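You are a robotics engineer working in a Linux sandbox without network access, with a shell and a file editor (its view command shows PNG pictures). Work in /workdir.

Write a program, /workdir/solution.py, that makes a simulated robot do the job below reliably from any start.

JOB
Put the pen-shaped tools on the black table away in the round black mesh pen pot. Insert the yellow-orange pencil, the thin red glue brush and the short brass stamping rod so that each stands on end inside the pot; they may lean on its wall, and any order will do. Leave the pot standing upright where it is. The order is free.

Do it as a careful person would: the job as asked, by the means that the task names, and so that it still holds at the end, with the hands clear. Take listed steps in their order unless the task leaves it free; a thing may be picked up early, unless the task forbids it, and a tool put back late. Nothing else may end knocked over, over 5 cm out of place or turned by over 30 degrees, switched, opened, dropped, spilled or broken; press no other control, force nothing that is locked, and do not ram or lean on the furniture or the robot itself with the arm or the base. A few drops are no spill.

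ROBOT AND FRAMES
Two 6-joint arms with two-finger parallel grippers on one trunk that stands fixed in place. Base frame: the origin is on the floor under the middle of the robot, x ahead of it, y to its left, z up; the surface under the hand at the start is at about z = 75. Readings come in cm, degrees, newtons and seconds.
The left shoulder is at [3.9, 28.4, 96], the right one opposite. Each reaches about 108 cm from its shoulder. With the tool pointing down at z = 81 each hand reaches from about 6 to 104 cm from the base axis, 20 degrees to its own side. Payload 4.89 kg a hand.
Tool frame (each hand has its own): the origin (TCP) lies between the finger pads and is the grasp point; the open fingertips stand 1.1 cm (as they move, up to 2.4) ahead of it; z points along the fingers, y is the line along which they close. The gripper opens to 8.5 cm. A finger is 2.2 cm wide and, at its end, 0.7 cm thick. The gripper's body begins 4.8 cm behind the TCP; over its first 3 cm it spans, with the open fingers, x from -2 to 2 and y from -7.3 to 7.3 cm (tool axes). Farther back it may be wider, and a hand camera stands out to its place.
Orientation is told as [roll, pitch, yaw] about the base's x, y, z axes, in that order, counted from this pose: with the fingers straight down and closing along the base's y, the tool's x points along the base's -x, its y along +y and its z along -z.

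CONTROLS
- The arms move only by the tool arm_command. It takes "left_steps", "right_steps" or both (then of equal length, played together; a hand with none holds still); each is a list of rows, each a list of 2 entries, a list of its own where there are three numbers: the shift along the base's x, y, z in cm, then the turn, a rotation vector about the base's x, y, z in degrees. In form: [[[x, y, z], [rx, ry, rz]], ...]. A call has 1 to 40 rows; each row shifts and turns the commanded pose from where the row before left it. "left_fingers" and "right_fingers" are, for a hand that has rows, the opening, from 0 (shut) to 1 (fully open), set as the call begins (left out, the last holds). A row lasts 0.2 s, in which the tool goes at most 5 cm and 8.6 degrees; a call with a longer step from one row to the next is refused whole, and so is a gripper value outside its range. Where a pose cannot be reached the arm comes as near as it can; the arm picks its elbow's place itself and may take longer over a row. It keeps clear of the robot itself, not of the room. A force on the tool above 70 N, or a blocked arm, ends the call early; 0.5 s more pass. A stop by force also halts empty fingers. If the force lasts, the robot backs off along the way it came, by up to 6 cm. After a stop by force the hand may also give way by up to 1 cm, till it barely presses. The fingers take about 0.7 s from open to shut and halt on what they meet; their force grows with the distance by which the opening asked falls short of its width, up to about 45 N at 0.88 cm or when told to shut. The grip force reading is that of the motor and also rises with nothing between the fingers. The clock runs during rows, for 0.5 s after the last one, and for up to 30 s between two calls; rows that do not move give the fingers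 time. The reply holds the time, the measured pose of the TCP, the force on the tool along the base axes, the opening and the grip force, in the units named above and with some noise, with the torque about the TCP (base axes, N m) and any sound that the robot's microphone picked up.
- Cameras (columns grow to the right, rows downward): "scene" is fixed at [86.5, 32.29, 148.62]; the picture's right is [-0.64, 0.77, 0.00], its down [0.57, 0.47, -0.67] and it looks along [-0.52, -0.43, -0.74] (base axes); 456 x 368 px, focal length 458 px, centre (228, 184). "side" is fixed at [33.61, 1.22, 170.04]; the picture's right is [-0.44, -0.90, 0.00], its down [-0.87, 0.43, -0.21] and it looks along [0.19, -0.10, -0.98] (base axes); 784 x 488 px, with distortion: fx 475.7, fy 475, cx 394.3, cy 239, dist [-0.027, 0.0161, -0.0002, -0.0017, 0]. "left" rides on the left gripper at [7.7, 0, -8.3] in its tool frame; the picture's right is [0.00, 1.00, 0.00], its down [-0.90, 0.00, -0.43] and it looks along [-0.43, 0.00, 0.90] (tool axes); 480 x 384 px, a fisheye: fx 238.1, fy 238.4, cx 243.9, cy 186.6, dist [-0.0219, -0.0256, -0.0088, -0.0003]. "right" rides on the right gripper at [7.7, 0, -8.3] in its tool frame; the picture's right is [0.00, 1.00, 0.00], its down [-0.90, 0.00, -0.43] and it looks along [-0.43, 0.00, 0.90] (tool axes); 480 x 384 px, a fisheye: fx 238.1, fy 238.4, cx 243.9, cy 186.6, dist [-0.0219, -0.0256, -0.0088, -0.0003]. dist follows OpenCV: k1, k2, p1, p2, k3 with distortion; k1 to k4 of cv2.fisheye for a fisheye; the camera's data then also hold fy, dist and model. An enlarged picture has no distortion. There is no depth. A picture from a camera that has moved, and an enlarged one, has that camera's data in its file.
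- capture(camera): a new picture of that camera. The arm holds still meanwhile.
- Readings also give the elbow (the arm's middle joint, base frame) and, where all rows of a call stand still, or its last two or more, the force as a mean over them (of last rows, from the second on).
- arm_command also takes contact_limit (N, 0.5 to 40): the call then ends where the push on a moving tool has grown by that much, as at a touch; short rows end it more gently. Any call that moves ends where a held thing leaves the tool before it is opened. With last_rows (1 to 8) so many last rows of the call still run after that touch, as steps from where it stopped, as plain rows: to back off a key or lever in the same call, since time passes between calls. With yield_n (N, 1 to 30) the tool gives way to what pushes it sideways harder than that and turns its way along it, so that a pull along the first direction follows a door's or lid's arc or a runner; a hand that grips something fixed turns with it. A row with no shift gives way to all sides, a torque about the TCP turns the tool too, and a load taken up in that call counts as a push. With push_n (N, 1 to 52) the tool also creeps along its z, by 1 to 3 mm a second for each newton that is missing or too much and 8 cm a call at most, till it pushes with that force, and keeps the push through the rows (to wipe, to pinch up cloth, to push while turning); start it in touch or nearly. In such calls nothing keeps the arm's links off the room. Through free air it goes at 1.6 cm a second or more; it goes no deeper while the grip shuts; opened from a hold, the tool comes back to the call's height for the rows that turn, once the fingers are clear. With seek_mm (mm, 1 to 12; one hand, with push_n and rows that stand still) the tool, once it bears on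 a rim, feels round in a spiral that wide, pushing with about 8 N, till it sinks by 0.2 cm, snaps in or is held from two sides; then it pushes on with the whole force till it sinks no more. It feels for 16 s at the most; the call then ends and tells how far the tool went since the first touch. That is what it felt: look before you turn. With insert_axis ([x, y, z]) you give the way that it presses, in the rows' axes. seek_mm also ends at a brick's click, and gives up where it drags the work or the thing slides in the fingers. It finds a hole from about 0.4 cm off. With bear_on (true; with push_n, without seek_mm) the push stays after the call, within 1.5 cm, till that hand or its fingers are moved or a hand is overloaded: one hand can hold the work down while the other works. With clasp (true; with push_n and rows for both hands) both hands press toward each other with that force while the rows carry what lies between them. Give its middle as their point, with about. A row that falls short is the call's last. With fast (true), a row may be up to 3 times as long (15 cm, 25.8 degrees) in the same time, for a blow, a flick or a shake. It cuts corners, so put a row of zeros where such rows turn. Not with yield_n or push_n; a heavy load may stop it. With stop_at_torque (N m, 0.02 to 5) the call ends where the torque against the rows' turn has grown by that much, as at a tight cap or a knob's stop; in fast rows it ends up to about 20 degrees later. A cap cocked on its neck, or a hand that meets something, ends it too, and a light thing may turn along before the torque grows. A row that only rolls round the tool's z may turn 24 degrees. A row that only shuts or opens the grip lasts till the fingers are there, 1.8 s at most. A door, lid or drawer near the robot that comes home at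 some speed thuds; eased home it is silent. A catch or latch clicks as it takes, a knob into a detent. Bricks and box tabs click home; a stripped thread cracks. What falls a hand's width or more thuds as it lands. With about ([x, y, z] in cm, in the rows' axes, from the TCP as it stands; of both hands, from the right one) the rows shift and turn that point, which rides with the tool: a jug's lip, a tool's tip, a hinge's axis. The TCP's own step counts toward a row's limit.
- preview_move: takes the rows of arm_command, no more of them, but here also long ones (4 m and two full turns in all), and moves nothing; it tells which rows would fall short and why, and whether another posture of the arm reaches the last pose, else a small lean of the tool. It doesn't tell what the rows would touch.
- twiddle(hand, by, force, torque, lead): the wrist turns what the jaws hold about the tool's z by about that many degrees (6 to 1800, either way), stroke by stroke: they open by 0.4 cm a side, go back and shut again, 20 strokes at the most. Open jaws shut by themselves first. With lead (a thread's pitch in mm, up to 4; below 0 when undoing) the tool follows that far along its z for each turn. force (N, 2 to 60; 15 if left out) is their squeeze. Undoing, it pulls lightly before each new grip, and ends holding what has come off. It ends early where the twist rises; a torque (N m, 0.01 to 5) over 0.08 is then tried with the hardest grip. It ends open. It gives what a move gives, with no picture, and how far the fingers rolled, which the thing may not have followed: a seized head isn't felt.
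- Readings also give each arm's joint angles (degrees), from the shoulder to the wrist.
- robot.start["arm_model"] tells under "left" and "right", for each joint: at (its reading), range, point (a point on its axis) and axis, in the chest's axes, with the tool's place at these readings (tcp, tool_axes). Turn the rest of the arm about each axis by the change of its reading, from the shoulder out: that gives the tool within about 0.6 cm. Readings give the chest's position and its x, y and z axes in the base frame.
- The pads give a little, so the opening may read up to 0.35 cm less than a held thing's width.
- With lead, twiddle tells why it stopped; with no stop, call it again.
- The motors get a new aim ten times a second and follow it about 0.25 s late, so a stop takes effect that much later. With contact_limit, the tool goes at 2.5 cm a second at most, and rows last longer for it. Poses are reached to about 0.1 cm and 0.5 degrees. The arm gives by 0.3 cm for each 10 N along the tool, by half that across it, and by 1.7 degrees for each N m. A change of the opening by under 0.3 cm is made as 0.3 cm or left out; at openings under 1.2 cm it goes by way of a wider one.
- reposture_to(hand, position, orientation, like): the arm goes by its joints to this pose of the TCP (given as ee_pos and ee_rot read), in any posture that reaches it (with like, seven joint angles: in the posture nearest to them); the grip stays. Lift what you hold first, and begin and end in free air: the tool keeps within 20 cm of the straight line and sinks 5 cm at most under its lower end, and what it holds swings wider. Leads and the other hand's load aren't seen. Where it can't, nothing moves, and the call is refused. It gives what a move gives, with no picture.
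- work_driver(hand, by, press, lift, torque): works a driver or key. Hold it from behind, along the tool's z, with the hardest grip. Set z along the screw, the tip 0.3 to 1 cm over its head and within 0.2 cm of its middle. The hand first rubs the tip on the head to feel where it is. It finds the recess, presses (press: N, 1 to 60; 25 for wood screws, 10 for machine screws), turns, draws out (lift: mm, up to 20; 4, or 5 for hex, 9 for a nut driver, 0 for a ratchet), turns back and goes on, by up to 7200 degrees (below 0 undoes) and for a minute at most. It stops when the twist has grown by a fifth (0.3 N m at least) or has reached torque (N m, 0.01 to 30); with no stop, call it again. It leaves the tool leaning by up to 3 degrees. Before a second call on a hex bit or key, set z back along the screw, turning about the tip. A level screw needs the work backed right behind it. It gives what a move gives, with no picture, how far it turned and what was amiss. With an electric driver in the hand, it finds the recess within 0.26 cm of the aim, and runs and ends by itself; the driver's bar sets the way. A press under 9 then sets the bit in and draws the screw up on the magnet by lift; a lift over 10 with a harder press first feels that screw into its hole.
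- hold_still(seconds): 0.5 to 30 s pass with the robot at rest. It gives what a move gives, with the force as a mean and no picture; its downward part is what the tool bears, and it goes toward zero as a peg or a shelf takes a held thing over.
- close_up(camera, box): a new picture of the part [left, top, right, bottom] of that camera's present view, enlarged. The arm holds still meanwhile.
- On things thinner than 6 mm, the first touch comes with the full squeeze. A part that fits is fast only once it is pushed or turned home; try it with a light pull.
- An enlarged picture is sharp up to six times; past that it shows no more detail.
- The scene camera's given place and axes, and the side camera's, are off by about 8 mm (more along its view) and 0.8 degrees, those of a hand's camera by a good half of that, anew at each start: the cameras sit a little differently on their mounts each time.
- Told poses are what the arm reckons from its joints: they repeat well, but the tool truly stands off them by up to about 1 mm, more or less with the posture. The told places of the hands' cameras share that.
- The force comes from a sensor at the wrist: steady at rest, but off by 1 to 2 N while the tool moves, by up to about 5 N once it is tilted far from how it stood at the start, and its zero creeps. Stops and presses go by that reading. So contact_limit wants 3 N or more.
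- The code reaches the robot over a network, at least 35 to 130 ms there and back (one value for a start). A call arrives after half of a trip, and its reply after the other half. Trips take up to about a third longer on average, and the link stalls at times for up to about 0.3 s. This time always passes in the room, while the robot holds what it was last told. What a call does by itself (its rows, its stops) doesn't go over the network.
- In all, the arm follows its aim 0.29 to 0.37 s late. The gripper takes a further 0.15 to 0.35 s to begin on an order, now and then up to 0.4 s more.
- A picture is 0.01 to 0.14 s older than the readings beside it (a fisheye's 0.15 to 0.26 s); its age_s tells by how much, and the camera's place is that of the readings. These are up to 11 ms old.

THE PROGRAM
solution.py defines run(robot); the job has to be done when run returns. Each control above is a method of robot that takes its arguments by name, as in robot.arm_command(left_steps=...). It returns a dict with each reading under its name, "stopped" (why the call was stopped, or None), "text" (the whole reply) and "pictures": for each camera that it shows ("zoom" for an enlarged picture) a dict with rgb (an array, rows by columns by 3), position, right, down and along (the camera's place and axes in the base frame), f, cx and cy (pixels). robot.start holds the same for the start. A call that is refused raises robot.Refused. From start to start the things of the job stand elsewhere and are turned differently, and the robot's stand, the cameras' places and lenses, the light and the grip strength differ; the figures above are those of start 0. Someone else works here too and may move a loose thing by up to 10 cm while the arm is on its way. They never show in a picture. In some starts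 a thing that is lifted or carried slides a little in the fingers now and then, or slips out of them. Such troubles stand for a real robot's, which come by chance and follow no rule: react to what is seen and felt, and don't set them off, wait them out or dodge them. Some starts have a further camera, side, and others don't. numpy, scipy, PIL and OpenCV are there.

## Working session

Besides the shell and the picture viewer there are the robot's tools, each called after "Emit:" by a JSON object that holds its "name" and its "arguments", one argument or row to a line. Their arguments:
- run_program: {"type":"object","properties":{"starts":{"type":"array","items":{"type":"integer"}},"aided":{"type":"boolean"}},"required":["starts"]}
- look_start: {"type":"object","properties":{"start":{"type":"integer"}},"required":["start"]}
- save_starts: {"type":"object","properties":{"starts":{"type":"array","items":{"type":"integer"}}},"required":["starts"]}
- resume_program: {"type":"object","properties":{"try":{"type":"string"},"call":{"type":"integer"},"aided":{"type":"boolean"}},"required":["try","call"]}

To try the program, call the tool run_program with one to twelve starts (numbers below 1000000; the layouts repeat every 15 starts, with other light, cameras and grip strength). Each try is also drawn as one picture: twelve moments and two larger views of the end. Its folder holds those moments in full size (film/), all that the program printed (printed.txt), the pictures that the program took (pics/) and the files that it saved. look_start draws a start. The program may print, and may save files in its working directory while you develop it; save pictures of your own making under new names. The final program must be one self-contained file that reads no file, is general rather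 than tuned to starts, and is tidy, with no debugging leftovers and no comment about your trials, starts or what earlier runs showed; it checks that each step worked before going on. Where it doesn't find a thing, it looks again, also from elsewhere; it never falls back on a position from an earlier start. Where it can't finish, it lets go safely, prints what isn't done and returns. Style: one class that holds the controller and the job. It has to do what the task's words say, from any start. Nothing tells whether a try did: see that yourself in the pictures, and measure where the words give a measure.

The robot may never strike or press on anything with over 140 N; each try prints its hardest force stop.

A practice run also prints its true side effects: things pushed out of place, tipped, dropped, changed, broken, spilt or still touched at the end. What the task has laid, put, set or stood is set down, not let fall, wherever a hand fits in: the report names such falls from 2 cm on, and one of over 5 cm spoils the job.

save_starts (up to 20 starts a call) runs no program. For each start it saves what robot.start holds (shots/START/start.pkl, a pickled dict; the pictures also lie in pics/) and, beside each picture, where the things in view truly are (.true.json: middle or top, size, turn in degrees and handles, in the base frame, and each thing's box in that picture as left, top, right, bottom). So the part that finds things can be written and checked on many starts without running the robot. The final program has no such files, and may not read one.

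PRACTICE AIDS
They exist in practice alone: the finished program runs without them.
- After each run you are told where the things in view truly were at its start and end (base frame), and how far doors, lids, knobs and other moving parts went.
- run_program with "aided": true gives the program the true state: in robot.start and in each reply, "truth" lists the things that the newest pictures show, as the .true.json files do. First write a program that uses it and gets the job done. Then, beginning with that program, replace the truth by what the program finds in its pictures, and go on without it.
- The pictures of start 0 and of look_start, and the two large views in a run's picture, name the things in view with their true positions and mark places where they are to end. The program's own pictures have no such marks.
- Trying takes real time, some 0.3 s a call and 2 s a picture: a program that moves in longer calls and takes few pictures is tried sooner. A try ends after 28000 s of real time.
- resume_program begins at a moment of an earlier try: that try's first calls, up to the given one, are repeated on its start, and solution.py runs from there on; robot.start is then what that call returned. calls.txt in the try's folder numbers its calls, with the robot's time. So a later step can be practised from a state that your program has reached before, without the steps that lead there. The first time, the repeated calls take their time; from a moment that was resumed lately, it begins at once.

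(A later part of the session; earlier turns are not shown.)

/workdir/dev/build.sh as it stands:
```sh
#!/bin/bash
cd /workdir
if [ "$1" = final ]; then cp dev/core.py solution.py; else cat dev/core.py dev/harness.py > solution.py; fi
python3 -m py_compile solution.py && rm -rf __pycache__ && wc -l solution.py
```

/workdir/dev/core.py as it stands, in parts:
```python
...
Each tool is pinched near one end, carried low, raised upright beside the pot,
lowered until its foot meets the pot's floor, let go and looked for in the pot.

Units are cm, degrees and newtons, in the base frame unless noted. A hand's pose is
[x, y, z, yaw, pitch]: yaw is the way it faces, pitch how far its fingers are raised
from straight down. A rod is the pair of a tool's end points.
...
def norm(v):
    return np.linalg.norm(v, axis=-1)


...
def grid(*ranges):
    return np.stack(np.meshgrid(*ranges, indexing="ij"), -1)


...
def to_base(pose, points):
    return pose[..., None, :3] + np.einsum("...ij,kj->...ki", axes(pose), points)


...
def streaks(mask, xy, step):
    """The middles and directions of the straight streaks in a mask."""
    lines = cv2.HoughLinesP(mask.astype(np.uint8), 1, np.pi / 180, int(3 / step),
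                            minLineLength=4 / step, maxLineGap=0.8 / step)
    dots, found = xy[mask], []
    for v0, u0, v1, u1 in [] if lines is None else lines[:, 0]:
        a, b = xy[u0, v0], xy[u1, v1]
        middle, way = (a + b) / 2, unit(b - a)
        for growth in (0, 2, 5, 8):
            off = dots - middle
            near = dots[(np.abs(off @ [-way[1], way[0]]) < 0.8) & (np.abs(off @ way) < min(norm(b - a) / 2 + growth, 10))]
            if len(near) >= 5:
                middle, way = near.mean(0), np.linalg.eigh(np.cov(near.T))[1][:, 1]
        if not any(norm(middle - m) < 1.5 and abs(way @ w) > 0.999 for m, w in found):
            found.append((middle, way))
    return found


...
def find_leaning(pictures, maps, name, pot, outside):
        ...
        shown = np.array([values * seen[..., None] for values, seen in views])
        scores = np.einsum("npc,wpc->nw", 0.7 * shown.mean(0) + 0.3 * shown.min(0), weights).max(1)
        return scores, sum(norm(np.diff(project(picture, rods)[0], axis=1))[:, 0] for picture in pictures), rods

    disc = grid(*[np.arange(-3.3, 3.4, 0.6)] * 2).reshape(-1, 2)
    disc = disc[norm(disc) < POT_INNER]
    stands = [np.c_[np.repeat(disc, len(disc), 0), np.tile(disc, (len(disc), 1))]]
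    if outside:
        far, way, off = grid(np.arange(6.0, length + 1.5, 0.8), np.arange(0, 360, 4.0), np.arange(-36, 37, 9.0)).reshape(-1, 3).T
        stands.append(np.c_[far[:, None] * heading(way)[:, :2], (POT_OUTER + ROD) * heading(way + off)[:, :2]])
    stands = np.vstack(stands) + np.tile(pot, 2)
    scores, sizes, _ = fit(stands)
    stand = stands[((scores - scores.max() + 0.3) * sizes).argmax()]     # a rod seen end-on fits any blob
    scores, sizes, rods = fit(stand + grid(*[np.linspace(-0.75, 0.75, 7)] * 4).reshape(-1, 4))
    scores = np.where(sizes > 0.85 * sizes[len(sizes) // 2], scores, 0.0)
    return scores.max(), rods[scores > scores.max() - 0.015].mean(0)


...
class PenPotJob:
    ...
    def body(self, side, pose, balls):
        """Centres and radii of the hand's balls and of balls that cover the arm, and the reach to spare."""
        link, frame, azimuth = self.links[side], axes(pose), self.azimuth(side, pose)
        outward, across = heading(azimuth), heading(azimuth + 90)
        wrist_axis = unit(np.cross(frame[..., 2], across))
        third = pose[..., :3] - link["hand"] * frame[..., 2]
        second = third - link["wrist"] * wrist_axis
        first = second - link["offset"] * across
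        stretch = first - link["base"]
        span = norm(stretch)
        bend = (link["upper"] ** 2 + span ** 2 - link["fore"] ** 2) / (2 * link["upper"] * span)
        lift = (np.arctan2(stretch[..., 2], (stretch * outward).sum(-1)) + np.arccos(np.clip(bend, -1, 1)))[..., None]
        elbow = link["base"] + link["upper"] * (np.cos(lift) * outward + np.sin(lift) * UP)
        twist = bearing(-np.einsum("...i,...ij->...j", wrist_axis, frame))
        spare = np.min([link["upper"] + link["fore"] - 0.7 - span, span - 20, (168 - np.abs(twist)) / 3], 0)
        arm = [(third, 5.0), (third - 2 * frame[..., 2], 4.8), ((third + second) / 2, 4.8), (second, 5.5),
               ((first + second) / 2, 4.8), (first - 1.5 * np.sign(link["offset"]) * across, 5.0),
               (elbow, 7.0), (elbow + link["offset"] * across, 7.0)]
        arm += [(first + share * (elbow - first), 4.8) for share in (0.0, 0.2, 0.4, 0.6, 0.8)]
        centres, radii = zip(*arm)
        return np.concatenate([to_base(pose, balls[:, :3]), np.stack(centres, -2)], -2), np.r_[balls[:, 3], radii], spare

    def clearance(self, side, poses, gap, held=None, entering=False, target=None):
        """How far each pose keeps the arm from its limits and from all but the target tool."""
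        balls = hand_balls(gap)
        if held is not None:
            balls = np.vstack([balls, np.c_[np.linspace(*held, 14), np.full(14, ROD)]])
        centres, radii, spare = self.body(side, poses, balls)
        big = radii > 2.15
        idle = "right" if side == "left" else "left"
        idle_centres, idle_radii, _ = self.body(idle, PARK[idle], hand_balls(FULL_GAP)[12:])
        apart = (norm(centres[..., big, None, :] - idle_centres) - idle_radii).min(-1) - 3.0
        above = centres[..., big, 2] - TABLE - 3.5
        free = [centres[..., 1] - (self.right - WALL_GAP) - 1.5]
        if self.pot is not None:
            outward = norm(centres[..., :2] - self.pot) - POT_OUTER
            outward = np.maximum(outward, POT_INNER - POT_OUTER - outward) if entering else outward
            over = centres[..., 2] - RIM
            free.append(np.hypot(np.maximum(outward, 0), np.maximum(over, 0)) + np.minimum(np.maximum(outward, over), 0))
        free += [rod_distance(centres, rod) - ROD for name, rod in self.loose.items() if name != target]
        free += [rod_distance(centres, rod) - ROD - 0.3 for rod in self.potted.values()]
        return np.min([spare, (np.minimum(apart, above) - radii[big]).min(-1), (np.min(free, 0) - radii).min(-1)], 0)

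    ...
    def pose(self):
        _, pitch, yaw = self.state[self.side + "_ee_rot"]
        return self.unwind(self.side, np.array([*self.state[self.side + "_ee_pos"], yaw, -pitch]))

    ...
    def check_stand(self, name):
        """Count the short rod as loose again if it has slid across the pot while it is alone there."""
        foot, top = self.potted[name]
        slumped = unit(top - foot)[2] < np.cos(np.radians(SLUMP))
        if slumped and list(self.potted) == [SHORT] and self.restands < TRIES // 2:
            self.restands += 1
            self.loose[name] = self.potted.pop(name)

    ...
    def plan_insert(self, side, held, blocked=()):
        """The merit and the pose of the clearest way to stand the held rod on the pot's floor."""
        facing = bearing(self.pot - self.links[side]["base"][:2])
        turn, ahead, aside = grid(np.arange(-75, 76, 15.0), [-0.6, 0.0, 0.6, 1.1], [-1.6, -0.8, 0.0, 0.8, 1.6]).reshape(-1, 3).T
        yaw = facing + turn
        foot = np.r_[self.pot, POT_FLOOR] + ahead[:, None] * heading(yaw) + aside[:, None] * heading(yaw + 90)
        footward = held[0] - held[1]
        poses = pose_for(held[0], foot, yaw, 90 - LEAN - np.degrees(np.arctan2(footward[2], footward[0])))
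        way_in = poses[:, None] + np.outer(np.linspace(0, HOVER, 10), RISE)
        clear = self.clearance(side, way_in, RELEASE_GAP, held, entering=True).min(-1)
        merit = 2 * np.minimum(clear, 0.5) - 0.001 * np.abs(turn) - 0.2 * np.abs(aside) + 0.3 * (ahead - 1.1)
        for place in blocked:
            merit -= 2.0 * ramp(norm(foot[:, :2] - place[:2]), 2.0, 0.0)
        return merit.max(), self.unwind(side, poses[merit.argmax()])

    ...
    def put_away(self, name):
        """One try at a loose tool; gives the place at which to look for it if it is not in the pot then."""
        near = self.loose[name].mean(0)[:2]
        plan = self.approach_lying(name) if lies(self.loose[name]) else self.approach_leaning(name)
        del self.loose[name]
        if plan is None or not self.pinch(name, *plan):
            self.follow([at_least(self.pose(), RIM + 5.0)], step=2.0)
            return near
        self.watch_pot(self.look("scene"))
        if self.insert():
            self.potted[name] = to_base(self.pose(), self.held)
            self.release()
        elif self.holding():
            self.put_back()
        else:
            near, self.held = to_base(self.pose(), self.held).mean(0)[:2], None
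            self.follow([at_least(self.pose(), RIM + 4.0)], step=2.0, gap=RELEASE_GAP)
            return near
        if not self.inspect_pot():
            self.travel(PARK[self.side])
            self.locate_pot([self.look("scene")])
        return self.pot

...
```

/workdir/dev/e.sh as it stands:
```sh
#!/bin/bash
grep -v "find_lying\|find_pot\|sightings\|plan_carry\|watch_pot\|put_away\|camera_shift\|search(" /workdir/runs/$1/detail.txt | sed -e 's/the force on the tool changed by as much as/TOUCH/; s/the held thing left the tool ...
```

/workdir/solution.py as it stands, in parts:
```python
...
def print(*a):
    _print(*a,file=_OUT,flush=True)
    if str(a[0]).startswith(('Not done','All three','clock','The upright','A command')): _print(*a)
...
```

```bash
cd /workdir && for r in 017_start24 017_start26 017_start28 017_start29; do echo == $r; dev/e.sh $r 150 | grep -v "gap . hold\|TOUCH"; done
```

```text
== 017_start24
  14.9 survey ->  front 48.0 right -49.8 shift {left:[-0.6,0.7,0.8],right:[-0.1,0.2,-0.5]} [#3]
  19.0 inspect_pot() -> True pot [0.1,-0.0] potted  [#5]
  19.0 locate_pot((pic,pic,pic,pic)) -> True  [#5]
  36.6 pinch ->  True gap 0.97 F 37 dz 0.08 [#7]
  38.2  row 4 (left hand): DROP gap 0.00 at [56.2,29.6,81.3,-99.8,-36.3] [#8]
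  38.2 insert() -> False yaw -100 gap 0.00 foot [-0.5,50.0,3.8] [#8]
  57.2 pinch ->  True gap 0.97 F 37 dz 0.09 [#11]
  59.1  row 6 (left hand): DROP gap 0.00 at [58.6,27.5,82.4,-98.4,-34.8] [#12]
  59.1 insert() -> False yaw -98 gap 0.00 foot [1.6,47.8,4.6] [#12]
  78.3 pinch ->  True gap 0.97 F 37 dz 0.08 [#15]
  95.6 insert() -> True yaw -45 gap 0.97 foot [0.8,-0.8,0.0] [#17]
        fit stamp 0.98 [[59.2,-12.2,75.4],[60.5,-13.5,85.2]] true [59.8, -12.7, 80.4] LEAN 11
 104.9 inspect_pot() -> True pot [-0.1,-0.1] potted stamp[0.1,-0.2,-0.1]lean10 [#19]
 123.6 pinch ->  True gap 0.83 F 38 dz 0.03 [#21]
 140.8 insert() -> True yaw 45 gap 0.83 foot [0.8,0.8,-0.2] [#23]
        fit pencil 0.94 [[55.6,-12.6,75.4],[63.0,-7.5,90.5]] true [59.3, -10.0, 82.6] LEAN 34
 150.9 inspect_pot() -> True pot [0.1,-0.1] potted pencil[0.0,-0.0,0.4]lean30 stamp[0.2,-0.2,-0.1]lean10 [#25]
 168.5 pinch ->  True gap 0.79 F 37 dz 0.02 [#27]
 184.4 insert() -> True yaw 60 gap 0.79 foot [-0.9,1.8,0.1] [#29]
        fit pencil 0.94 [[55.7,-13.0,75.4],[64.1,-9.3,90.5]] true [59.9, -11.2, 82.6] LEAN 34
        fit brush 0.92 [[55.2,-12.5,75.4],[63.2,-8.0,89.7]] true [59.3, -10.2, 82.5] LEAN 33
 194.5 inspect_pot() -> True pot [0.1,-0.0] potted pencil[0.0,0.1,0.3]lean31 brush[-0.1,-0.0,0.1]lean32 stamp[0.2,-0.2,-0.1]lean10 [#31]
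All three tools stand in the pot.
clock ['[59.8, -12.7, 80.4] LEAN 11', '[59.9, -11.2, 82.6] LEAN 34', '[59.3, -10.2, 82.5] LEAN 33'] 197.9 pictures 32
== 017_start26
  16.5 survey ->  front 52.2 right -55.2 shift {left:[0.0,0.2,-1.1],right:[0.1,0.4,-0.7]} [#3]
  22.2 inspect_pot() -> True pot [-0.1,-0.2] potted  [#5]
  22.2 locate_pot((pic,pic,pic,pic)) -> True  [#5]
  37.7 pinch ->  True gap 0.96 F 36 dz -0.03 [#7]
  41.4  row 14 (right hand): DROP gap 0.00 at [80.8,-2.7,91.1,-8.1,14.8] [#8]
  41.4 insert() -> False yaw -8 gap 0.00 foot [-8.5,13.9,7.2] [#8]
  47.3 inspect_pot(stamp) -> True pot [-0.1,-0.2] potted  [#10]
  64.0 pinch ->  True gap 0.96 F 36 dz -0.05 [#12]
  83.7 insert() -> True yaw 18 gap 0.96 foot [1.1,0.4,-0.3] [#14]
        fit stamp 0.98 [[86.5,-15.7,75.4],[88.0,-15.2,85.3]] true [87.3, -15.2, 80.4] LEAN 11
  92.8 inspect_pot() -> True pot [-0.1,-0.2] potted stamp[-0.0,-0.2,-0.1]lean9 [#16]
 112.6 pinch ->  True gap 0.84 F 36 dz 0.08 [#18]
 128.7 insert() -> True yaw -81 gap 0.72 foot [0.2,-1.1,0.6] [#20]
        fit pencil 0.92 [[85.8,-17.9,75.4],[84.7,-19.7,92.9]] true [85.4, -18.8, 84.1] LEAN 8
 138.6 inspect_pot() -> True pot [-0.1,-0.0] potted pencil[-0.2,0.0,0.0]lean6 stamp[-0.0,-0.1,-0.1]lean9 [#22]
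 160.6 pinch ->  True gap 0.55 F 34 dz -0.04 [#24]
 177.8 insert() -> True yaw -11 gap 0.55 foot [-0.5,0.1,-0.0] [#26]
        fit pencil 0.94 [[85.6,-17.1,75.4],[83.9,-20.6,92.6]] true [84.7, -18.9, 84.1] LEAN 10
        fit brush 0.89 [[81.7,-15.4,75.4],[91.8,-16.4,89.0]] true [86.6, -15.7, 82.3] LEAN 32
 187.9 inspect_pot() -> True pot [-0.2,-0.2] potted pencil[0.0,0.0,-0.1]lean12 brush[0.1,-0.2,-0.1]lean36 stamp[-0.1,-0.2,-0.1]lean9 [#28]
All three tools stand in the pot.
clock ['[87.3, -15.2, 80.4] LEAN 11', '[84.7, -18.9, 84.1] LEAN 10', '[86.6, -15.7, 82.3] LEAN 32'] 192.2 pictures 29
== 017_start28
  15.4 survey ->  front 42.2 right -45.5 shift {left:[0.1,0.1,-0.4],right:[0.4,-0.2,0.2]} [#3]
  20.6 inspect_pot() -> True pot [0.3,-0.1] potted  [#5]
  20.6 locate_pot((pic,pic,pic,pic)) -> True  [#5]
  46.2 pinch ->  True gap 0.96 F 41 dz -0.02 [#9]
  63.2 insert() -> True yaw -37 gap 0.96 foot [0.9,-0.8,0.0] [#11]
        fit stamp 0.97 [[66.8,-3.5,75.4],[68.1,-4.5,85.3]] true [67.4, -3.8, 80.4] LEAN 11
  72.7 inspect_pot() -> True pot [0.1,-0.2] potted stamp[0.1,-0.2,-0.1]lean9 [#13]
        fit stamp 0.97 [[66.8,-3.5,75.4],[68.2,-4.4,85.3]] true [67.4, -3.8, 80.4] LEAN 11
  77.0 inspect_pot(pencil) -> True pot [0.0,-0.1] potted stamp[0.1,-0.2,-0.1]lean9 [#15]
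 101.3 pinch ->  True gap 0.84 F 42 dz 0.08 [#19]
 118.7 insert() -> True yaw 49 gap 0.84 foot [0.6,0.8,0.4] [#21]
        fit pencil 0.98 [[63.1,-4.7,75.4],[69.8,2.4,90.0]] true [66.4, -1.0, 82.8] LEAN 33
 128.3 inspect_pot() -> True pot [0.3,-0.2] potted pencil[0.0,-0.2,-0.1]lean33 stamp[0.3,-0.2,-0.1]lean9 [#23]
 154.8 pinch ->  True gap 0.80 F 42 dz -0.01 [#25]
 175.9 insert() -> True yaw -52 gap 0.80 foot [0.0,-1.4,0.1] [#27]
        fit pencil 0.98 [[62.9,-4.7,75.4],[69.3,2.1,90.3]] true [66.4, -1.0, 82.8] LEAN 33
        fit brush 0.79 [[66.3,-4.8,75.4],[67.8,-5.6,92.3]] true [66.9, -5.0, 83.8] LEAN 8
 185.8 inspect_pot() -> True pot [0.0,-0.1] potted pencil[-0.3,-0.3,0.1]lean32 brush[0.2,-0.2,0.1]lean5 stamp[0.1,-0.2,-0.1]lean9 [#29]
All three tools stand in the pot.
clock ['[67.4, -3.8, 80.4] LEAN 11', '[66.4, -1.0, 82.8] LEAN 33', '[66.9, -5.0, 83.8] LEAN 8'] 190.4 pictures 30
== 017_start29
  16.1 survey ->  front 47.2 right -45.8 shift {left:[-0.5,-0.2,0.2],right:[-0.1,0.3,0.6]} [#3]
  21.2 inspect_pot() -> True pot [-0.1,-0.0] potted  [#5]
  21.2 locate_pot((pic,pic,pic,pic)) -> True  [#5]
  47.5 pinch ->  True gap 0.96 F 24 dz 0.04 [#9]
  65.8 insert() -> True yaw -31 gap 0.96 foot [1.1,-0.6,0.2] [#11]
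        fit stamp 0.97 [[69.0,4.1,75.4],[70.9,3.1,85.2]] true [70.1, 3.8, 80.4] LEAN 11
  75.2 inspect_pot() -> True pot [-0.1,-0.3] potted stamp[-0.2,-0.2,-0.1]lean12 [#13]
  94.0 pinch ->  True gap 0.84 F 23 dz 0.01 [#15]
  96.3  row 7 (right hand): DROP gap 0.00 at [78.1,-14.6,85.4,48.7,-5.9] [#16]
  96.3 insert() -> False yaw 49 gap 0.00 foot [3.2,-26.8,4.8] [#16]
 112.9 pinch ->  True gap 0.84 F 23 dz 0.02 [#19]
 130.1 insert() -> True yaw 97 gap 0.84 foot [-0.1,1.2,-0.1] [#21]
        fit pencil 0.89 [[68.4,1.7,75.4],[67.0,10.8,90.4]] true [67.8, 6.3, 82.6] LEAN 33
 140.3 inspect_pot() -> True pot [-0.1,-0.0] potted pencil[-0.1,-0.0,0.3]lean31 stamp[-0.2,0.1,-0.1]lean12 [#23]
 155.1 pinch ->  True gap 0.81 F 23 dz 0.01 [#25]
 157.9  row 9 (right hand): DROP gap 0.00 at [76.9,-5.4,86.5,20.3,6.4] [#26]
 157.9 insert() -> False yaw 20 gap 0.00 foot [-1.4,-13.9,4.8] [#26]
        fit pencil 0.88 [[68.4,1.8,75.4],[67.0,10.8,90.4]] true [67.8, 6.3, 82.6] LEAN 33
 163.2 inspect_pot(brush) -> True pot [-0.1,-0.0] potted pencil[-0.1,-0.0,0.3]lean31 stamp[-0.2,0.1,-0.1]lean12 [#28]
 177.4 pinch ->  True gap 0.81 F 23 dz 0.02 [#30]
 195.3 insert() -> True yaw 112 gap 0.81 foot [-1.7,0.0,0.2] [#32]
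        fit pencil 0.90 [[68.8,1.9,75.4],[67.7,10.7,90.6]] true [68.4, 6.3, 82.6] LEAN 33
        fit brush 0.85 [[67.9,1.8,75.4],[66.8,10.4,90.0]] true [67.6, 6.1, 82.5] LEAN 33
 206.2 inspect_pot() -> True pot [-0.1,-0.1] potted pencil[-0.1,-0.0,0.4]lean30 brush[-0.2,0.0,0.2]lean30 stamp[-0.2,0.1,-0.1]lean12 [#34]
All three tools stand in the pot.
clock ['[70.1, 3.8, 80.4] LEAN 11', '[68.4, 6.3, 82.6] LEAN 33', '[67.6, 6.1, 82.5] LEAN 33'] 210.8 pictures 35
```

```bash
cd /workdir && cp dev/core.py dev/core_before_tidy.py && python3 - <<'E'
p='/workdir/dev/core.py'; s=open(p).read()
def rep(a,b):
    global s
    assert s.count(a)==1,(a,s.count(a)); s=s.replace(a,b)
rep("""            off = dots - middle
            near = dots[(np.abs(off @ [-way[1], way[0]]) < 0.8) & (np.abs(off @ way) < min(norm(b - a) / 2 + growth, 10))]
""","""            off, half = dots - middle, min(norm(b - a) / 2 + growth, 10)
            near = dots[(np.abs(off @ [-way[1], way[0]]) < 0.8) & (np.abs(off @ way) < half)]
""")
rep("""        far, way, off = grid(np.arange(6.0, length + 1.5, 0.8), np.arange(0, 360, 4.0), np.arange(-36, 37, 9.0)).reshape(-1, 3).T
""","""        leans = grid(np.arange(6.0, length + 1.5, 0.8), np.arange(0, 360, 4.0), np.arange(-36, 37, 9.0))
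        far, way, off = leans.reshape(-1, 3).T
""")
rep("""        return np.concatenate([to_base(pose, balls[:, :3]), np.stack(centres, -2)], -2), np.r_[balls[:, 3], radii], spare
""","""        centres = np.concatenate([to_base(pose, balls[:, :3]), np.stack(centres, -2)], -2)
        return centres, np.r_[balls[:, 3], radii], spare
""")
rep("""            free.append(np.hypot(np.maximum(outward, 0), np.maximum(over, 0)) + np.minimum(np.maximum(outward, over), 0))
""","""            inside = np.minimum(np.maximum(outward, over), 0)
            free.append(np.hypot(np.maximum(outward, 0), np.maximum(over, 0)) + inside)
""")
rep("""        turn, ahead, aside = grid(np.arange(-75, 76, 15.0), [-0.6, 0.0, 0.6, 1.1], [-1.6, -0.8, 0.0, 0.8, 1.6]).reshape(-1, 3).T
""","""        choices = grid(np.arange(-75, 76, 15.0), [-0.6, 0.0, 0.6, 1.1], [-1.6, -0.8, 0.0, 0.8, 1.6])
        turn, ahead, aside = choices.reshape(-1, 3).T
""")
rep("""lowered until its foot meets the pot's floor, let go and looked for in the pot.
""","""lowered until its foot meets the pot's floor, let go and looked for in the pot.
A tool that slips out is searched for and taken again; the short rod is stood up
anew if it has slid across the pot.
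""")
rep("""        else:
            near, self.held = to_base(self.pose(), self.held).mean(0)[:2], None
""","""        else:
            print(f"The {name} slipped out of the fingers; looking for it.")
            near, self.held = to_base(self.pose(), self.held).mean(0)[:2], None
""")
rep("""            self.restands += 1
""","""            print(f"The {name} leans too far; standing it up again.")
            self.restands += 1
""")
open(p,'w').write(s)
E
awk 'length>120' dev/core.py; dev/build.sh final; grep -n "truth\|open(\|pickle\|import" solution.py
```

```text
912 solution.py
12:from itertools import product
14:import cv2
15:import numpy as np
16:from scipy.signal import fftconvolve
17:from scipy.spatial.transform import Rotation
```

Emit:
{"name": "run_program", "arguments": {
  "starts": [1000,1001,1002,1003,1004,1005,1006,1007,1008,1009,1010,1011],
  "aided": false
}}

```text
start 1000: the program ran to its end; ended at 177 s after 77 calls; force stops 0; side effects: none; picture: runs/018_start1000/film.png
truly, at the start (base frame, cm): brass flower stamp middle [69.5, 32.6, 75.5], turned -113.0 degrees; pen pot top [83.6, 19.8, 75.4], turned 13.0 degrees; glue brush middle [79.0, -31.2, 75.5], turned -44.0 degrees; pencil middle [80.6, 0.6, 75.4], turned -87.0 degrees; pen pot middle [83.6, 19.8, 79.9], turned 13.0 degrees; clear ruler middle [95.0, 36.2, 75.2], turned 151.0 degrees; leather card holder middle [95.6, 26.7, 75.1], turned -69.0 degrees; lining cloth middle [95.2, 49.4, 75.6], its own corners [[79.0, 67.6, 75.0], [76.1, 52.0, 75.0], [102.2, 31.2, 75.1], [111.8, 51.5, 75.6]], 100% lying open; double-sided tape roll middle [89.1, 60.6, 75.8], turned -90.0 degrees; metal bowl middle [97.0, -21.8, 77.1], turned -90.0 degrees
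truly, at the end (base frame, cm): brass flower stamp middle [85.7, 19.1, 80.4], turned 166.0 degrees; pen pot top [83.6, 19.8, 75.4], turned 13.0 degrees; glue brush middle [85.9, 18.1, 83.7], turned -179.0 degrees; pencil middle [84.4, 21.4, 82.8], turned -125.0 degrees
All three tools stand in the pot.

start 1001: the program ran to its end; ended at 170 s after 81 calls; force stops 0; side effects: none; picture: runs/018_start1001/film.png
truly, at the start (base frame, cm): brass flower stamp middle [71.3, 6.3, 75.5], turned -53.0 degrees; pen pot top [85.1, -15.8, 75.4], turned -3.0 degrees; glue brush middle [58.7, -44.9, 75.5], turned -123.0 degrees; pencil middle [63.3, -6.4, 75.4], turned 98.0 degrees; pen pot middle [85.1, -15.8, 79.9], turned -3.0 degrees
truly, at the end (base frame, cm): brass flower stamp middle [87.2, -15.2, 80.4], turned 20.0 degrees; pen pot top [85.1, -15.8, 75.4], turned -3.0 degrees; glue brush middle [88.0, -15.9, 83.7], turned -139.0 degrees; pencil middle [85.4, -17.5, 82.9], turned 105.0 degrees
All three tools stand in the pot.

start 1002: the program ran to its end; ended at 160 s after 76 calls; force stops 0; side effects: none; picture: runs/018_start1002/film.png
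truly, at the start (base frame, cm): brass flower stamp middle [66.4, 29.1, 75.5], turned 103.0 degrees; pen pot top [79.2, 15.9, 75.4], turned 49.0 degrees; glue brush middle [58.3, -25.3, 75.5], turned -46.0 degrees; pencil middle [66.2, -7.8, 75.4], turned 81.0 degrees; pen pot middle [79.2, 15.9, 79.9], turned 49.0 degrees
truly, at the end (base frame, cm): brass flower stamp middle [81.6, 15.4, 80.4], turned -176.0 degrees; pen pot top [79.3, 15.9, 75.4], turned 49.0 degrees; glue brush middle [79.4, 17.5, 82.4], turned 67.0 degrees; pencil middle [80.2, 17.2, 82.6], turned 65.0 degrees
The brass rod slipped out of the fingers; looking for it.
All three tools stand in the pot.

start 1003: the program ran to its end; ended at 176 s after 82 calls; force stops 0; side effects: none; picture: runs/018_start1003/film.png
truly, at the start (base frame, cm): brass flower stamp middle [70.5, 19.1, 75.5], turned -109.0 degrees; pen pot top [65.3, -2.4, 75.4], turned -151.0 degrees; glue brush middle [48.4, 3.6, 75.5], turned 58.0 degrees; pencil middle [88.0, -35.3, 75.4], turned -26.0 degrees; pen pot middle [65.3, -2.4, 79.9], turned -151.0 degrees; metal bowl middle [92.0, -21.8, 77.1], turned -90.0 degrees
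truly, at the end (base frame, cm): brass flower stamp middle [67.2, -3.7, 80.4], turned -37.0 degrees; pen pot top [65.3, -2.4, 75.4], turned -151.0 degrees; glue brush middle [65.7, -1.0, 82.5], turned 60.0 degrees; pencil middle [66.5, -1.2, 82.9], turned -123.0 degrees
All three tools stand in the pot.

start 1004: the program ran to its end; ended at 161 s after 74 calls; force stops 0; side effects: none; picture: runs/018_start1004/film.png
truly, at the start (base frame, cm): brass flower stamp middle [87.1, 14.7, 75.5], turned 97.0 degrees; pen pot top [68.2, 4.8, 75.4], turned 39.0 degrees; glue brush middle [76.0, -5.0, 75.5], turned -11.0 degrees; pencil middle [76.6, -22.2, 75.4], turned 37.0 degrees; pen pot middle [68.2, 4.8, 79.9], turned 39.0 degrees; leather card holder middle [95.6, 26.7, 75.1], turned -69.0 degrees; clear ruler middle [95.0, 36.2, 75.2], turned 151.0 degrees
truly, at the end (base frame, cm): brass flower stamp middle [70.2, 3.4, 80.4], turned -32.0 degrees; pen pot top [68.2, 4.7, 75.4], turned 38.0 degrees; glue brush middle [68.9, 6.0, 82.5], turned 51.0 degrees; pencil middle [69.6, 5.6, 82.6], turned 46.0 degrees
All three tools stand in the pot.

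start 1005: the program ran to its end; ended at 195 s after 92 calls; force stops 0; side effects: none; picture: runs/018_start1005/film.png
truly, at the start (base frame, cm): brass flower stamp middle [54.2, 17.1, 75.5], turned -21.0 degrees; pen pot top [59.2, 7.2, 75.4], turned 10.0 degrees; glue brush middle [53.1, -29.9, 75.5], turned -40.0 degrees; pencil middle [62.7, -8.6, 75.4], turned -109.0 degrees; pen pot middle [59.2, 7.2, 79.9], turned 10.0 degrees; metal bowl middle [97.0, -26.8, 77.1], turned -90.0 degrees
truly, at the end (base frame, cm): brass flower stamp middle [60.8, 6.3, 80.4], turned 9.0 degrees; pen pot top [59.2, 7.2, 75.4], turned 10.0 degrees; glue brush middle [59.1, 9.0, 82.6], turned 132.0 degrees; pencil middle [57.9, 8.4, 82.9], turned -56.0 degrees
The brush slipped out of the fingers; looking for it.
All three tools stand in the pot.

start 1006: the program ran to its end; ended at 168 s after 74 calls; force stops 0; side effects: none; picture: runs/018_start1006/film.png
truly, at the start (base frame, cm): brass flower stamp middle [55.8, 14.2, 75.5], turned -3.0 degrees; pen pot top [75.7, -20.2, 75.4], turned 151.0 degrees; glue brush middle [51.5, -35.7, 75.5], turned 134.0 degrees; pencil middle [84.9, -25.7, 75.4], turned 88.0 degrees; pen pot middle [75.7, -20.2, 79.9], turned 151.0 degrees
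truly, at the end (base frame, cm): brass flower stamp middle [77.4, -21.7, 80.4], turned -41.0 degrees; pen pot top [75.7, -20.2, 75.4], turned 151.0 degrees; glue brush middle [76.4, -19.0, 82.5], turned 45.0 degrees; pencil middle [77.2, -19.3, 82.8], turned -139.0 degrees
All three tools stand in the pot.

start 1007: the program ran to its end; ended at 169 s after 75 calls; force stops 0; side effects: none; picture: runs/018_start1007/film.png
truly, at the start (base frame, cm): brass flower stamp middle [64.5, 26.6, 75.5], turned 10.0 degrees; pen pot top [59.9, 17.0, 75.4], turned -163.0 degrees; glue brush middle [57.3, -37.7, 75.5], turned -141.0 degrees; pencil middle [50.3, -4.2, 75.4], turned 81.0 degrees; pen pot middle [59.9, 17.0, 79.9], turned -163.0 degrees; metal bowl middle [92.0, -26.8, 77.1], turned -90.0 degrees; leather card holder middle [90.6, 21.7, 75.1], turned -69.0 degrees; clear ruler middle [90.0, 31.2, 75.2], turned 151.0 degrees; mallet middle [88.1, -9.6, 75.7], turned -177.0 degrees; tape backing scrap middle [88.8, -0.1, 75.0], its own corners [[87.2, 0.0, 75.0], [87.3, -0.8, 75.0], [90.2, -0.3, 75.0], [90.0, 0.4, 75.0]], 100% lying open
truly, at the end (base frame, cm): brass flower stamp middle [62.2, 16.2, 80.4], turned -24.0 degrees; pen pot top [60.1, 17.0, 75.4], turned -161.0 degrees; glue brush middle [59.9, 18.4, 82.5], turned 83.0 degrees; pencil middle [60.7, 18.4, 82.6], turned 79.0 degrees; pen pot middle [60.1, 17.0, 79.9], turned -161.0 degrees
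All three tools stand in the pot.

start 1008: the program ran to its end; ended at 244 s after 126 calls; force stops 0; side effects: none; picture: runs/018_start1008/film.png
truly, at the start (base frame, cm): brass flower stamp middle [75.3, 6.0, 75.5], turned 156.0 degrees; pen pot top [78.7, -7.9, 75.4], turned 136.0 degrees; glue brush middle [65.9, -15.8, 75.5], turned 118.0 degrees; pencil middle [84.9, -28.9, 75.4], turned -58.0 degrees; pen pot middle [78.7, -7.9, 79.9], turned 136.0 degrees
truly, at the end (base frame, cm): brass flower stamp middle [80.7, -7.1, 80.4], turned 24.0 degrees; pen pot top [78.7, -7.9, 75.4], turned 136.0 degrees; glue brush middle [79.6, -9.3, 82.4], turned -36.0 degrees; pencil middle [80.1, -8.5, 82.6], turned -38.0 degrees
The pencil slipped out of the fingers; looking for it.
The pencil slipped out of the fingers; looking for it.
The brush slipped out of the fingers; looking for it.
All three tools stand in the pot.

start 1009: the program ran to its end; ended at 243 s after 115 calls; force stops 0; side effects: none; picture: runs/018_start1009/film.png
truly, at the start (base frame, cm): brass flower stamp middle [58.0, 20.9, 75.5], turned -173.0 degrees; pen pot top [57.4, -5.4, 75.4], turned 49.0 degrees; glue brush middle [47.1, -5.1, 75.5], turned -89.0 degrees; pencil middle [70.5, -0.6, 75.4], turned 56.0 degrees; pen pot middle [57.4, -5.4, 79.9], turned 49.0 degrees; metal bowl middle [92.0, -21.8, 77.1], turned -90.0 degrees; clear ruler middle [90.0, 36.2, 75.2], turned 151.0 degrees; lining cloth middle [90.2, 49.4, 75.6], its own corners [[74.0, 67.6, 75.0], [71.1, 52.0, 75.0], [97.2, 31.2, 75.1], [106.8, 51.5, 75.6]], 100% lying open; leather card holder middle [90.6, 26.7, 75.1], turned -69.0 degrees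; double-sided tape roll middle [84.1, 60.6, 75.8], turned -90.0 degrees; mallet middle [88.1, -4.6, 75.7], turned -177.0 degrees
truly, at the end (base frame, cm): brass flower stamp middle [56.4, -4.1, 80.2], turned -59.0 degrees; pen pot top [57.1, -5.1, 75.4], turned 51.0 degrees; glue brush middle [56.5, -6.7, 82.6], turned -74.0 degrees; pencil middle [60.1, -5.6, 84.0], turned 154.0 degrees; pen pot middle [57.1, -5.1, 79.9], turned 51.0 degrees
The brass rod slipped out of the fingers; looking for it.
The brass rod leans too far; standing it up again.
The brass rod slipped out of the fingers; looking for it.
The pencil slipped out of the fingers; looking for it.
The pencil slipped out of the fingers; looking for it.
All three tools stand in the pot.

start 1010: the program ran to its end; ended at 179 s after 86 calls; force stops 0; side effects: none; picture: runs/018_start1010/film.png
truly, at the start (base frame, cm): brass flower stamp middle [72.7, 34.5, 75.5], turned -132.0 degrees; pen pot top [75.8, 6.5, 75.4], turned 174.0 degrees; glue brush middle [84.2, -31.1, 75.5], turned -7.0 degrees; pencil middle [80.3, -8.2, 75.4], turned 26.0 degrees; pen pot middle [75.8, 6.5, 79.9], turned 174.0 degrees
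truly, at the end (base frame, cm): brass flower stamp middle [78.0, 5.2, 80.4], turned 151.0 degrees; pen pot top [75.9, 6.4, 75.4], turned 173.0 degrees; glue brush middle [77.4, 6.4, 82.5], turned -17.0 degrees; pencil middle [75.4, 3.3, 84.1], turned 75.0 degrees
The brass rod slipped out of the fingers; looking for it.
All three tools stand in the pot.

start 1011: the program ran to its end; ended at 164 s after 75 calls; force stops 0; side effects: none; picture: runs/018_start1011/film.png
truly, at the start (base frame, cm): brass flower stamp middle [75.4, 23.4, 75.5], turned 39.0 degrees; pen pot top [68.0, -3.6, 75.4], turned 73.0 degrees; glue brush middle [53.7, -11.3, 75.5], turned 122.0 degrees; pencil middle [70.3, -27.1, 75.4], turned -157.0 degrees; pen pot middle [68.0, -3.6, 79.9], turned 73.0 degrees; metal bowl middle [92.0, -21.8, 77.1], turned -90.0 degrees; tape backing scrap middle [88.8, 4.9, 75.0], its own corners [[87.2, 5.0, 75.0], [87.3, 4.2, 75.0], [90.2, 4.7, 75.0], [90.0, 5.4, 75.0]], 100% lying open; leather card holder middle [90.6, 26.7, 75.1], turned -69.0 degrees
truly, at the end (base frame, cm): brass flower stamp middle [69.7, -5.0, 80.4], turned -36.0 degrees; pen pot top [68.0, -3.6, 75.4], turned 73.0 degrees; glue brush middle [70.8, -4.5, 83.7], turned -43.0 degrees; pencil middle [68.6, -2.0, 82.9], turned -121.0 degrees
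All three tools stand in the pot.
```

```bash
cd /workdir && ls runs/018_start1009/film && cat > dev/ends.py <<'E'
import sys,glob,numpy as np
from PIL import Image,ImageDraw
ds=sorted(glob.glob('/workdir/runs/%s_start*'%sys.argv[1]))
W=300; sheet=Image.new('RGB',(4*W,((len(ds)+3)//4)*W))
import importlib.util,json
for i,d in enumerate(ds):
    f=np.array(Image.open(d+'/film.png').convert('RGB')).astype(int)[600:1000,72:568]
    m=(f[...,0]>230)&(f[...,1]<40)&(f[...,2]>230); ys,xs=np.nonzero(m)
    last=Image.open(sorted(p for p in glob.glob(d+'/film/*.png') if 'end' not in p and 'hand' not in p)[-1]).convert('RGB')
    k=last.width/496; cx,cy=((xs.min()+xs.max())/2*k,(ys.min()+ys.max())/2*k) if len(xs) else (last.width/2,last.height/2); r=62*k
    im=last.crop((int(cx-r),int(cy-r),int(cx+r),int(cy+r))).resize((W,W),Image.LANCZOS).point(lambda v:int(255*(v/255)**0.7))
    ImageDraw.Draw(im).text((4,4),d.split('_')[-1],fill=(255,255,0)); sheet.paste(im,(i%4*W,i//4*W))
sheet.save('/workdir/v/ends_%s.png'%sys.argv[1])
E
python3 dev/ends.py 018
```

```text
00_0s.png
01_13s.png
02_39s.png
03_44s.png
04_62s.png
05_86s.png
06_103s.png
07_137s.png
08_161s.png
09_181s.png
10_216s.png
11_243s.png
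```

View /workdir/runs/018_start1009/film.png

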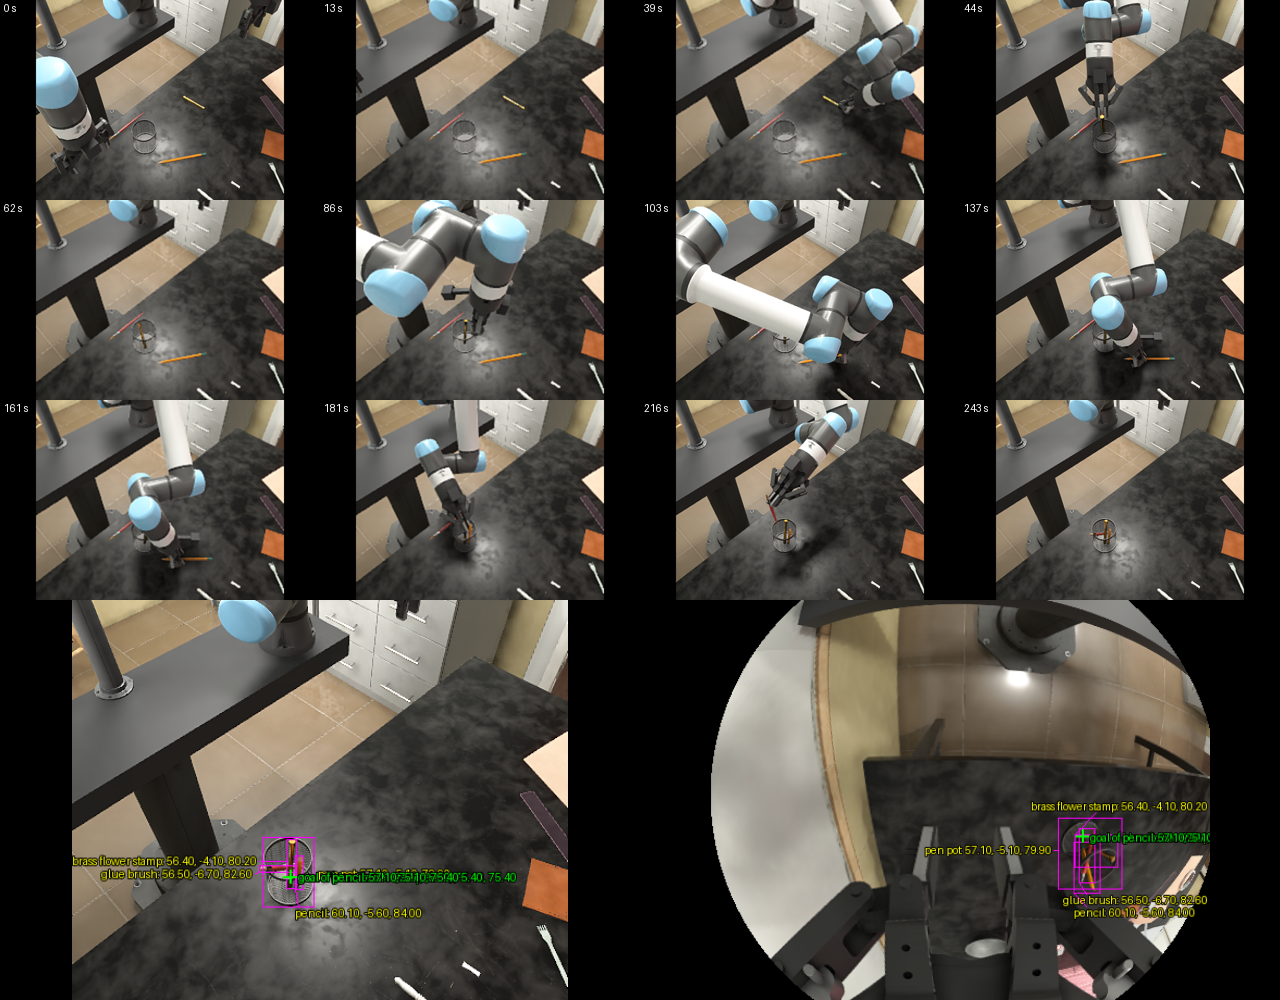

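View /workdir/v/ends_018.png

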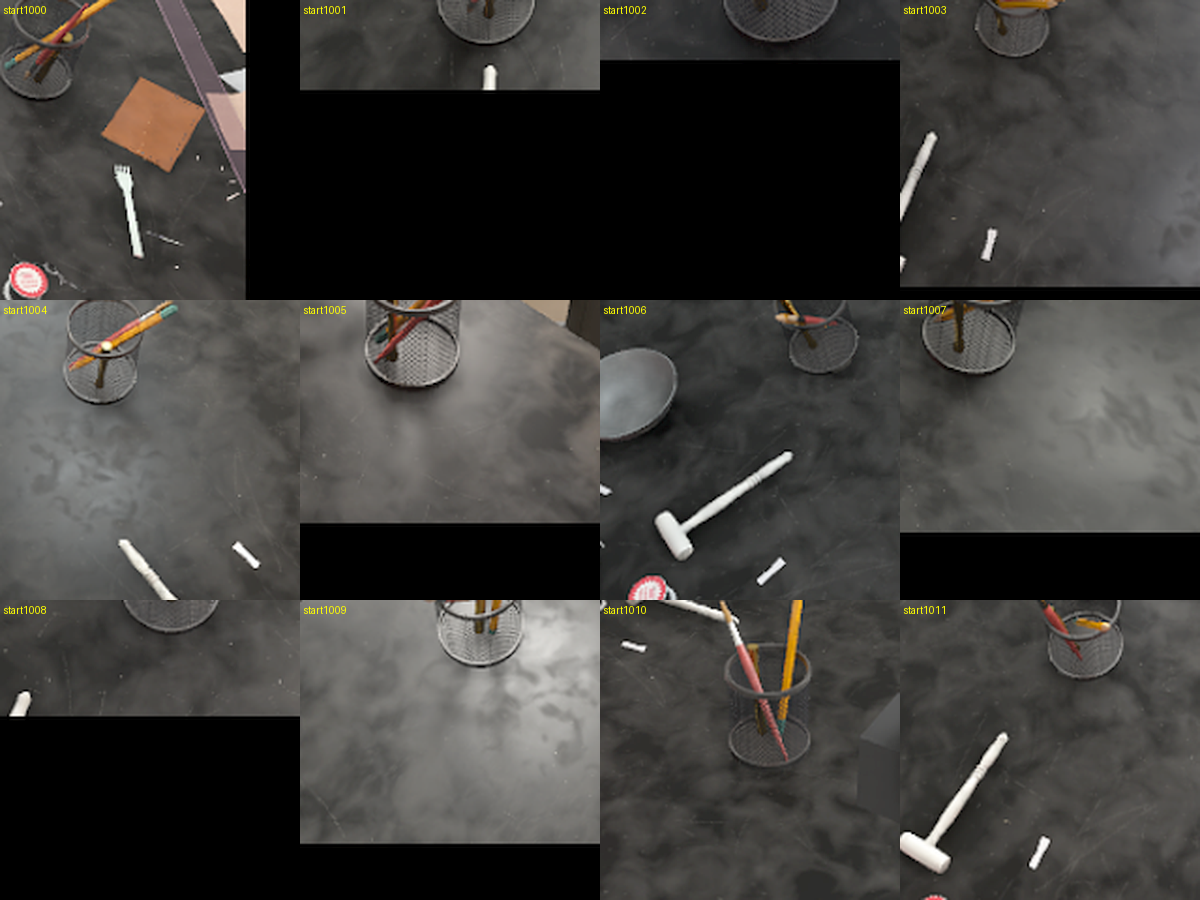

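```bash
cd /workdir && sed -n 15,50p runs/018_start1009/calls.txt | cut -c1-200
```

```text
15 25.6 s arm_command
16 28.6 s arm_command
17 28.8 s capture
18 32.8 s arm_command
19 32.9 s capture
20 35.0 s arm_command
21 36.9 s arm_command
22 38.6 s arm_command
23 38.7 s capture
24 44.2 s arm_command
25 44.4 s capture
26 46.7 s arm_command
27 49.9 s arm_command
28 51.6 s arm_command
29 54.2 s arm_command
30 54.4 s capture
31 56.6 s arm_command
32 56.7 s capture
33 61.8 s arm_command
34 68.1 s arm_command
35 71.7 s arm_command
36 73.1 s arm_command
37 75.5 s arm_command
38 77.1 s arm_command
39 77.2 s capture
40 80.1 s arm_command
41 81.5 s arm_command
42 85.8 s arm_command
43 85.9 s capture
44 88.1 s arm_command
45 88.3 s capture
46 92.2 s arm_command
47 92.3 s capture
48 96.5 s arm_command
49 96.7 s capture
50 98.9 s arm_command
```

```bash
cd /workdir && ls runs/018_start1000/pics | head -8; cat runs/018_start1000/pics/000_scene.json | head -c 600; cat > dev/ends.py <<'E'
import sys,glob,numpy as np
from PIL import Image,ImageDraw
ds=sorted(glob.glob('/workdir/runs/%s_start*'%sys.argv[1]))
W=300; sheet=Image.new('RGB',(4*W,((len(ds)+3)//4)*W))
for i,d in enumerate(ds):
    last=Image.open(sorted(glob.glob(d+'/film/*.png'))[-1]).convert('RGB')
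    f=np.array(Image.open(d+'/film.png').convert('RGB')).astype(int)[600:1000,0:640]
    k=max(last.width/640,last.height/400); ox,oy=(640-last.width/k)/2,(400-last.height/k)/2
    m=(f[...,0]>200)&(f[...,1]<70)&(f[...,2]>200); ys,xs=np.nonzero(m)
    cx,cy=(((xs.min()+xs.max())/2-ox)*k,((ys.min()+ys.max())/2-oy)*k) if len(xs) else (last.width/2,last.height/2)
    r=0.85*k*max(np.ptp(xs),np.ptp(ys)) if len(xs) else 150
    im=last.crop((int(cx-r),int(cy-r),int(cx+r),int(cy+r))).resize((W,W),Image.LANCZOS).point(lambda v:int(255*(v/255)**0.7))
    ImageDraw.Draw(im).text((4,4),d.split('_')[-1],fill=(255,255,0)); sheet.paste(im,(i%4*W,i//4*W))
sheet.save('/workdir/v/ends_%s.png'%sys.argv[1])
E
python3 dev/ends.py 018
```

```text
000_left.json
000_left.png
000_right.json
000_right.png
000_scene.json
000_scene.png
000_side.json
000_side.png
{"position": [122.44, -35.79, 150.73], "right": [0.4893, 0.8721, 0.0], "down": [0.6365, -0.3571, -0.6837], "along": [-0.5962, 0.3345, -0.7298], "f": 400.2, "cx": 228.0, "cy": 184.0, "age_s": 0.096}
```

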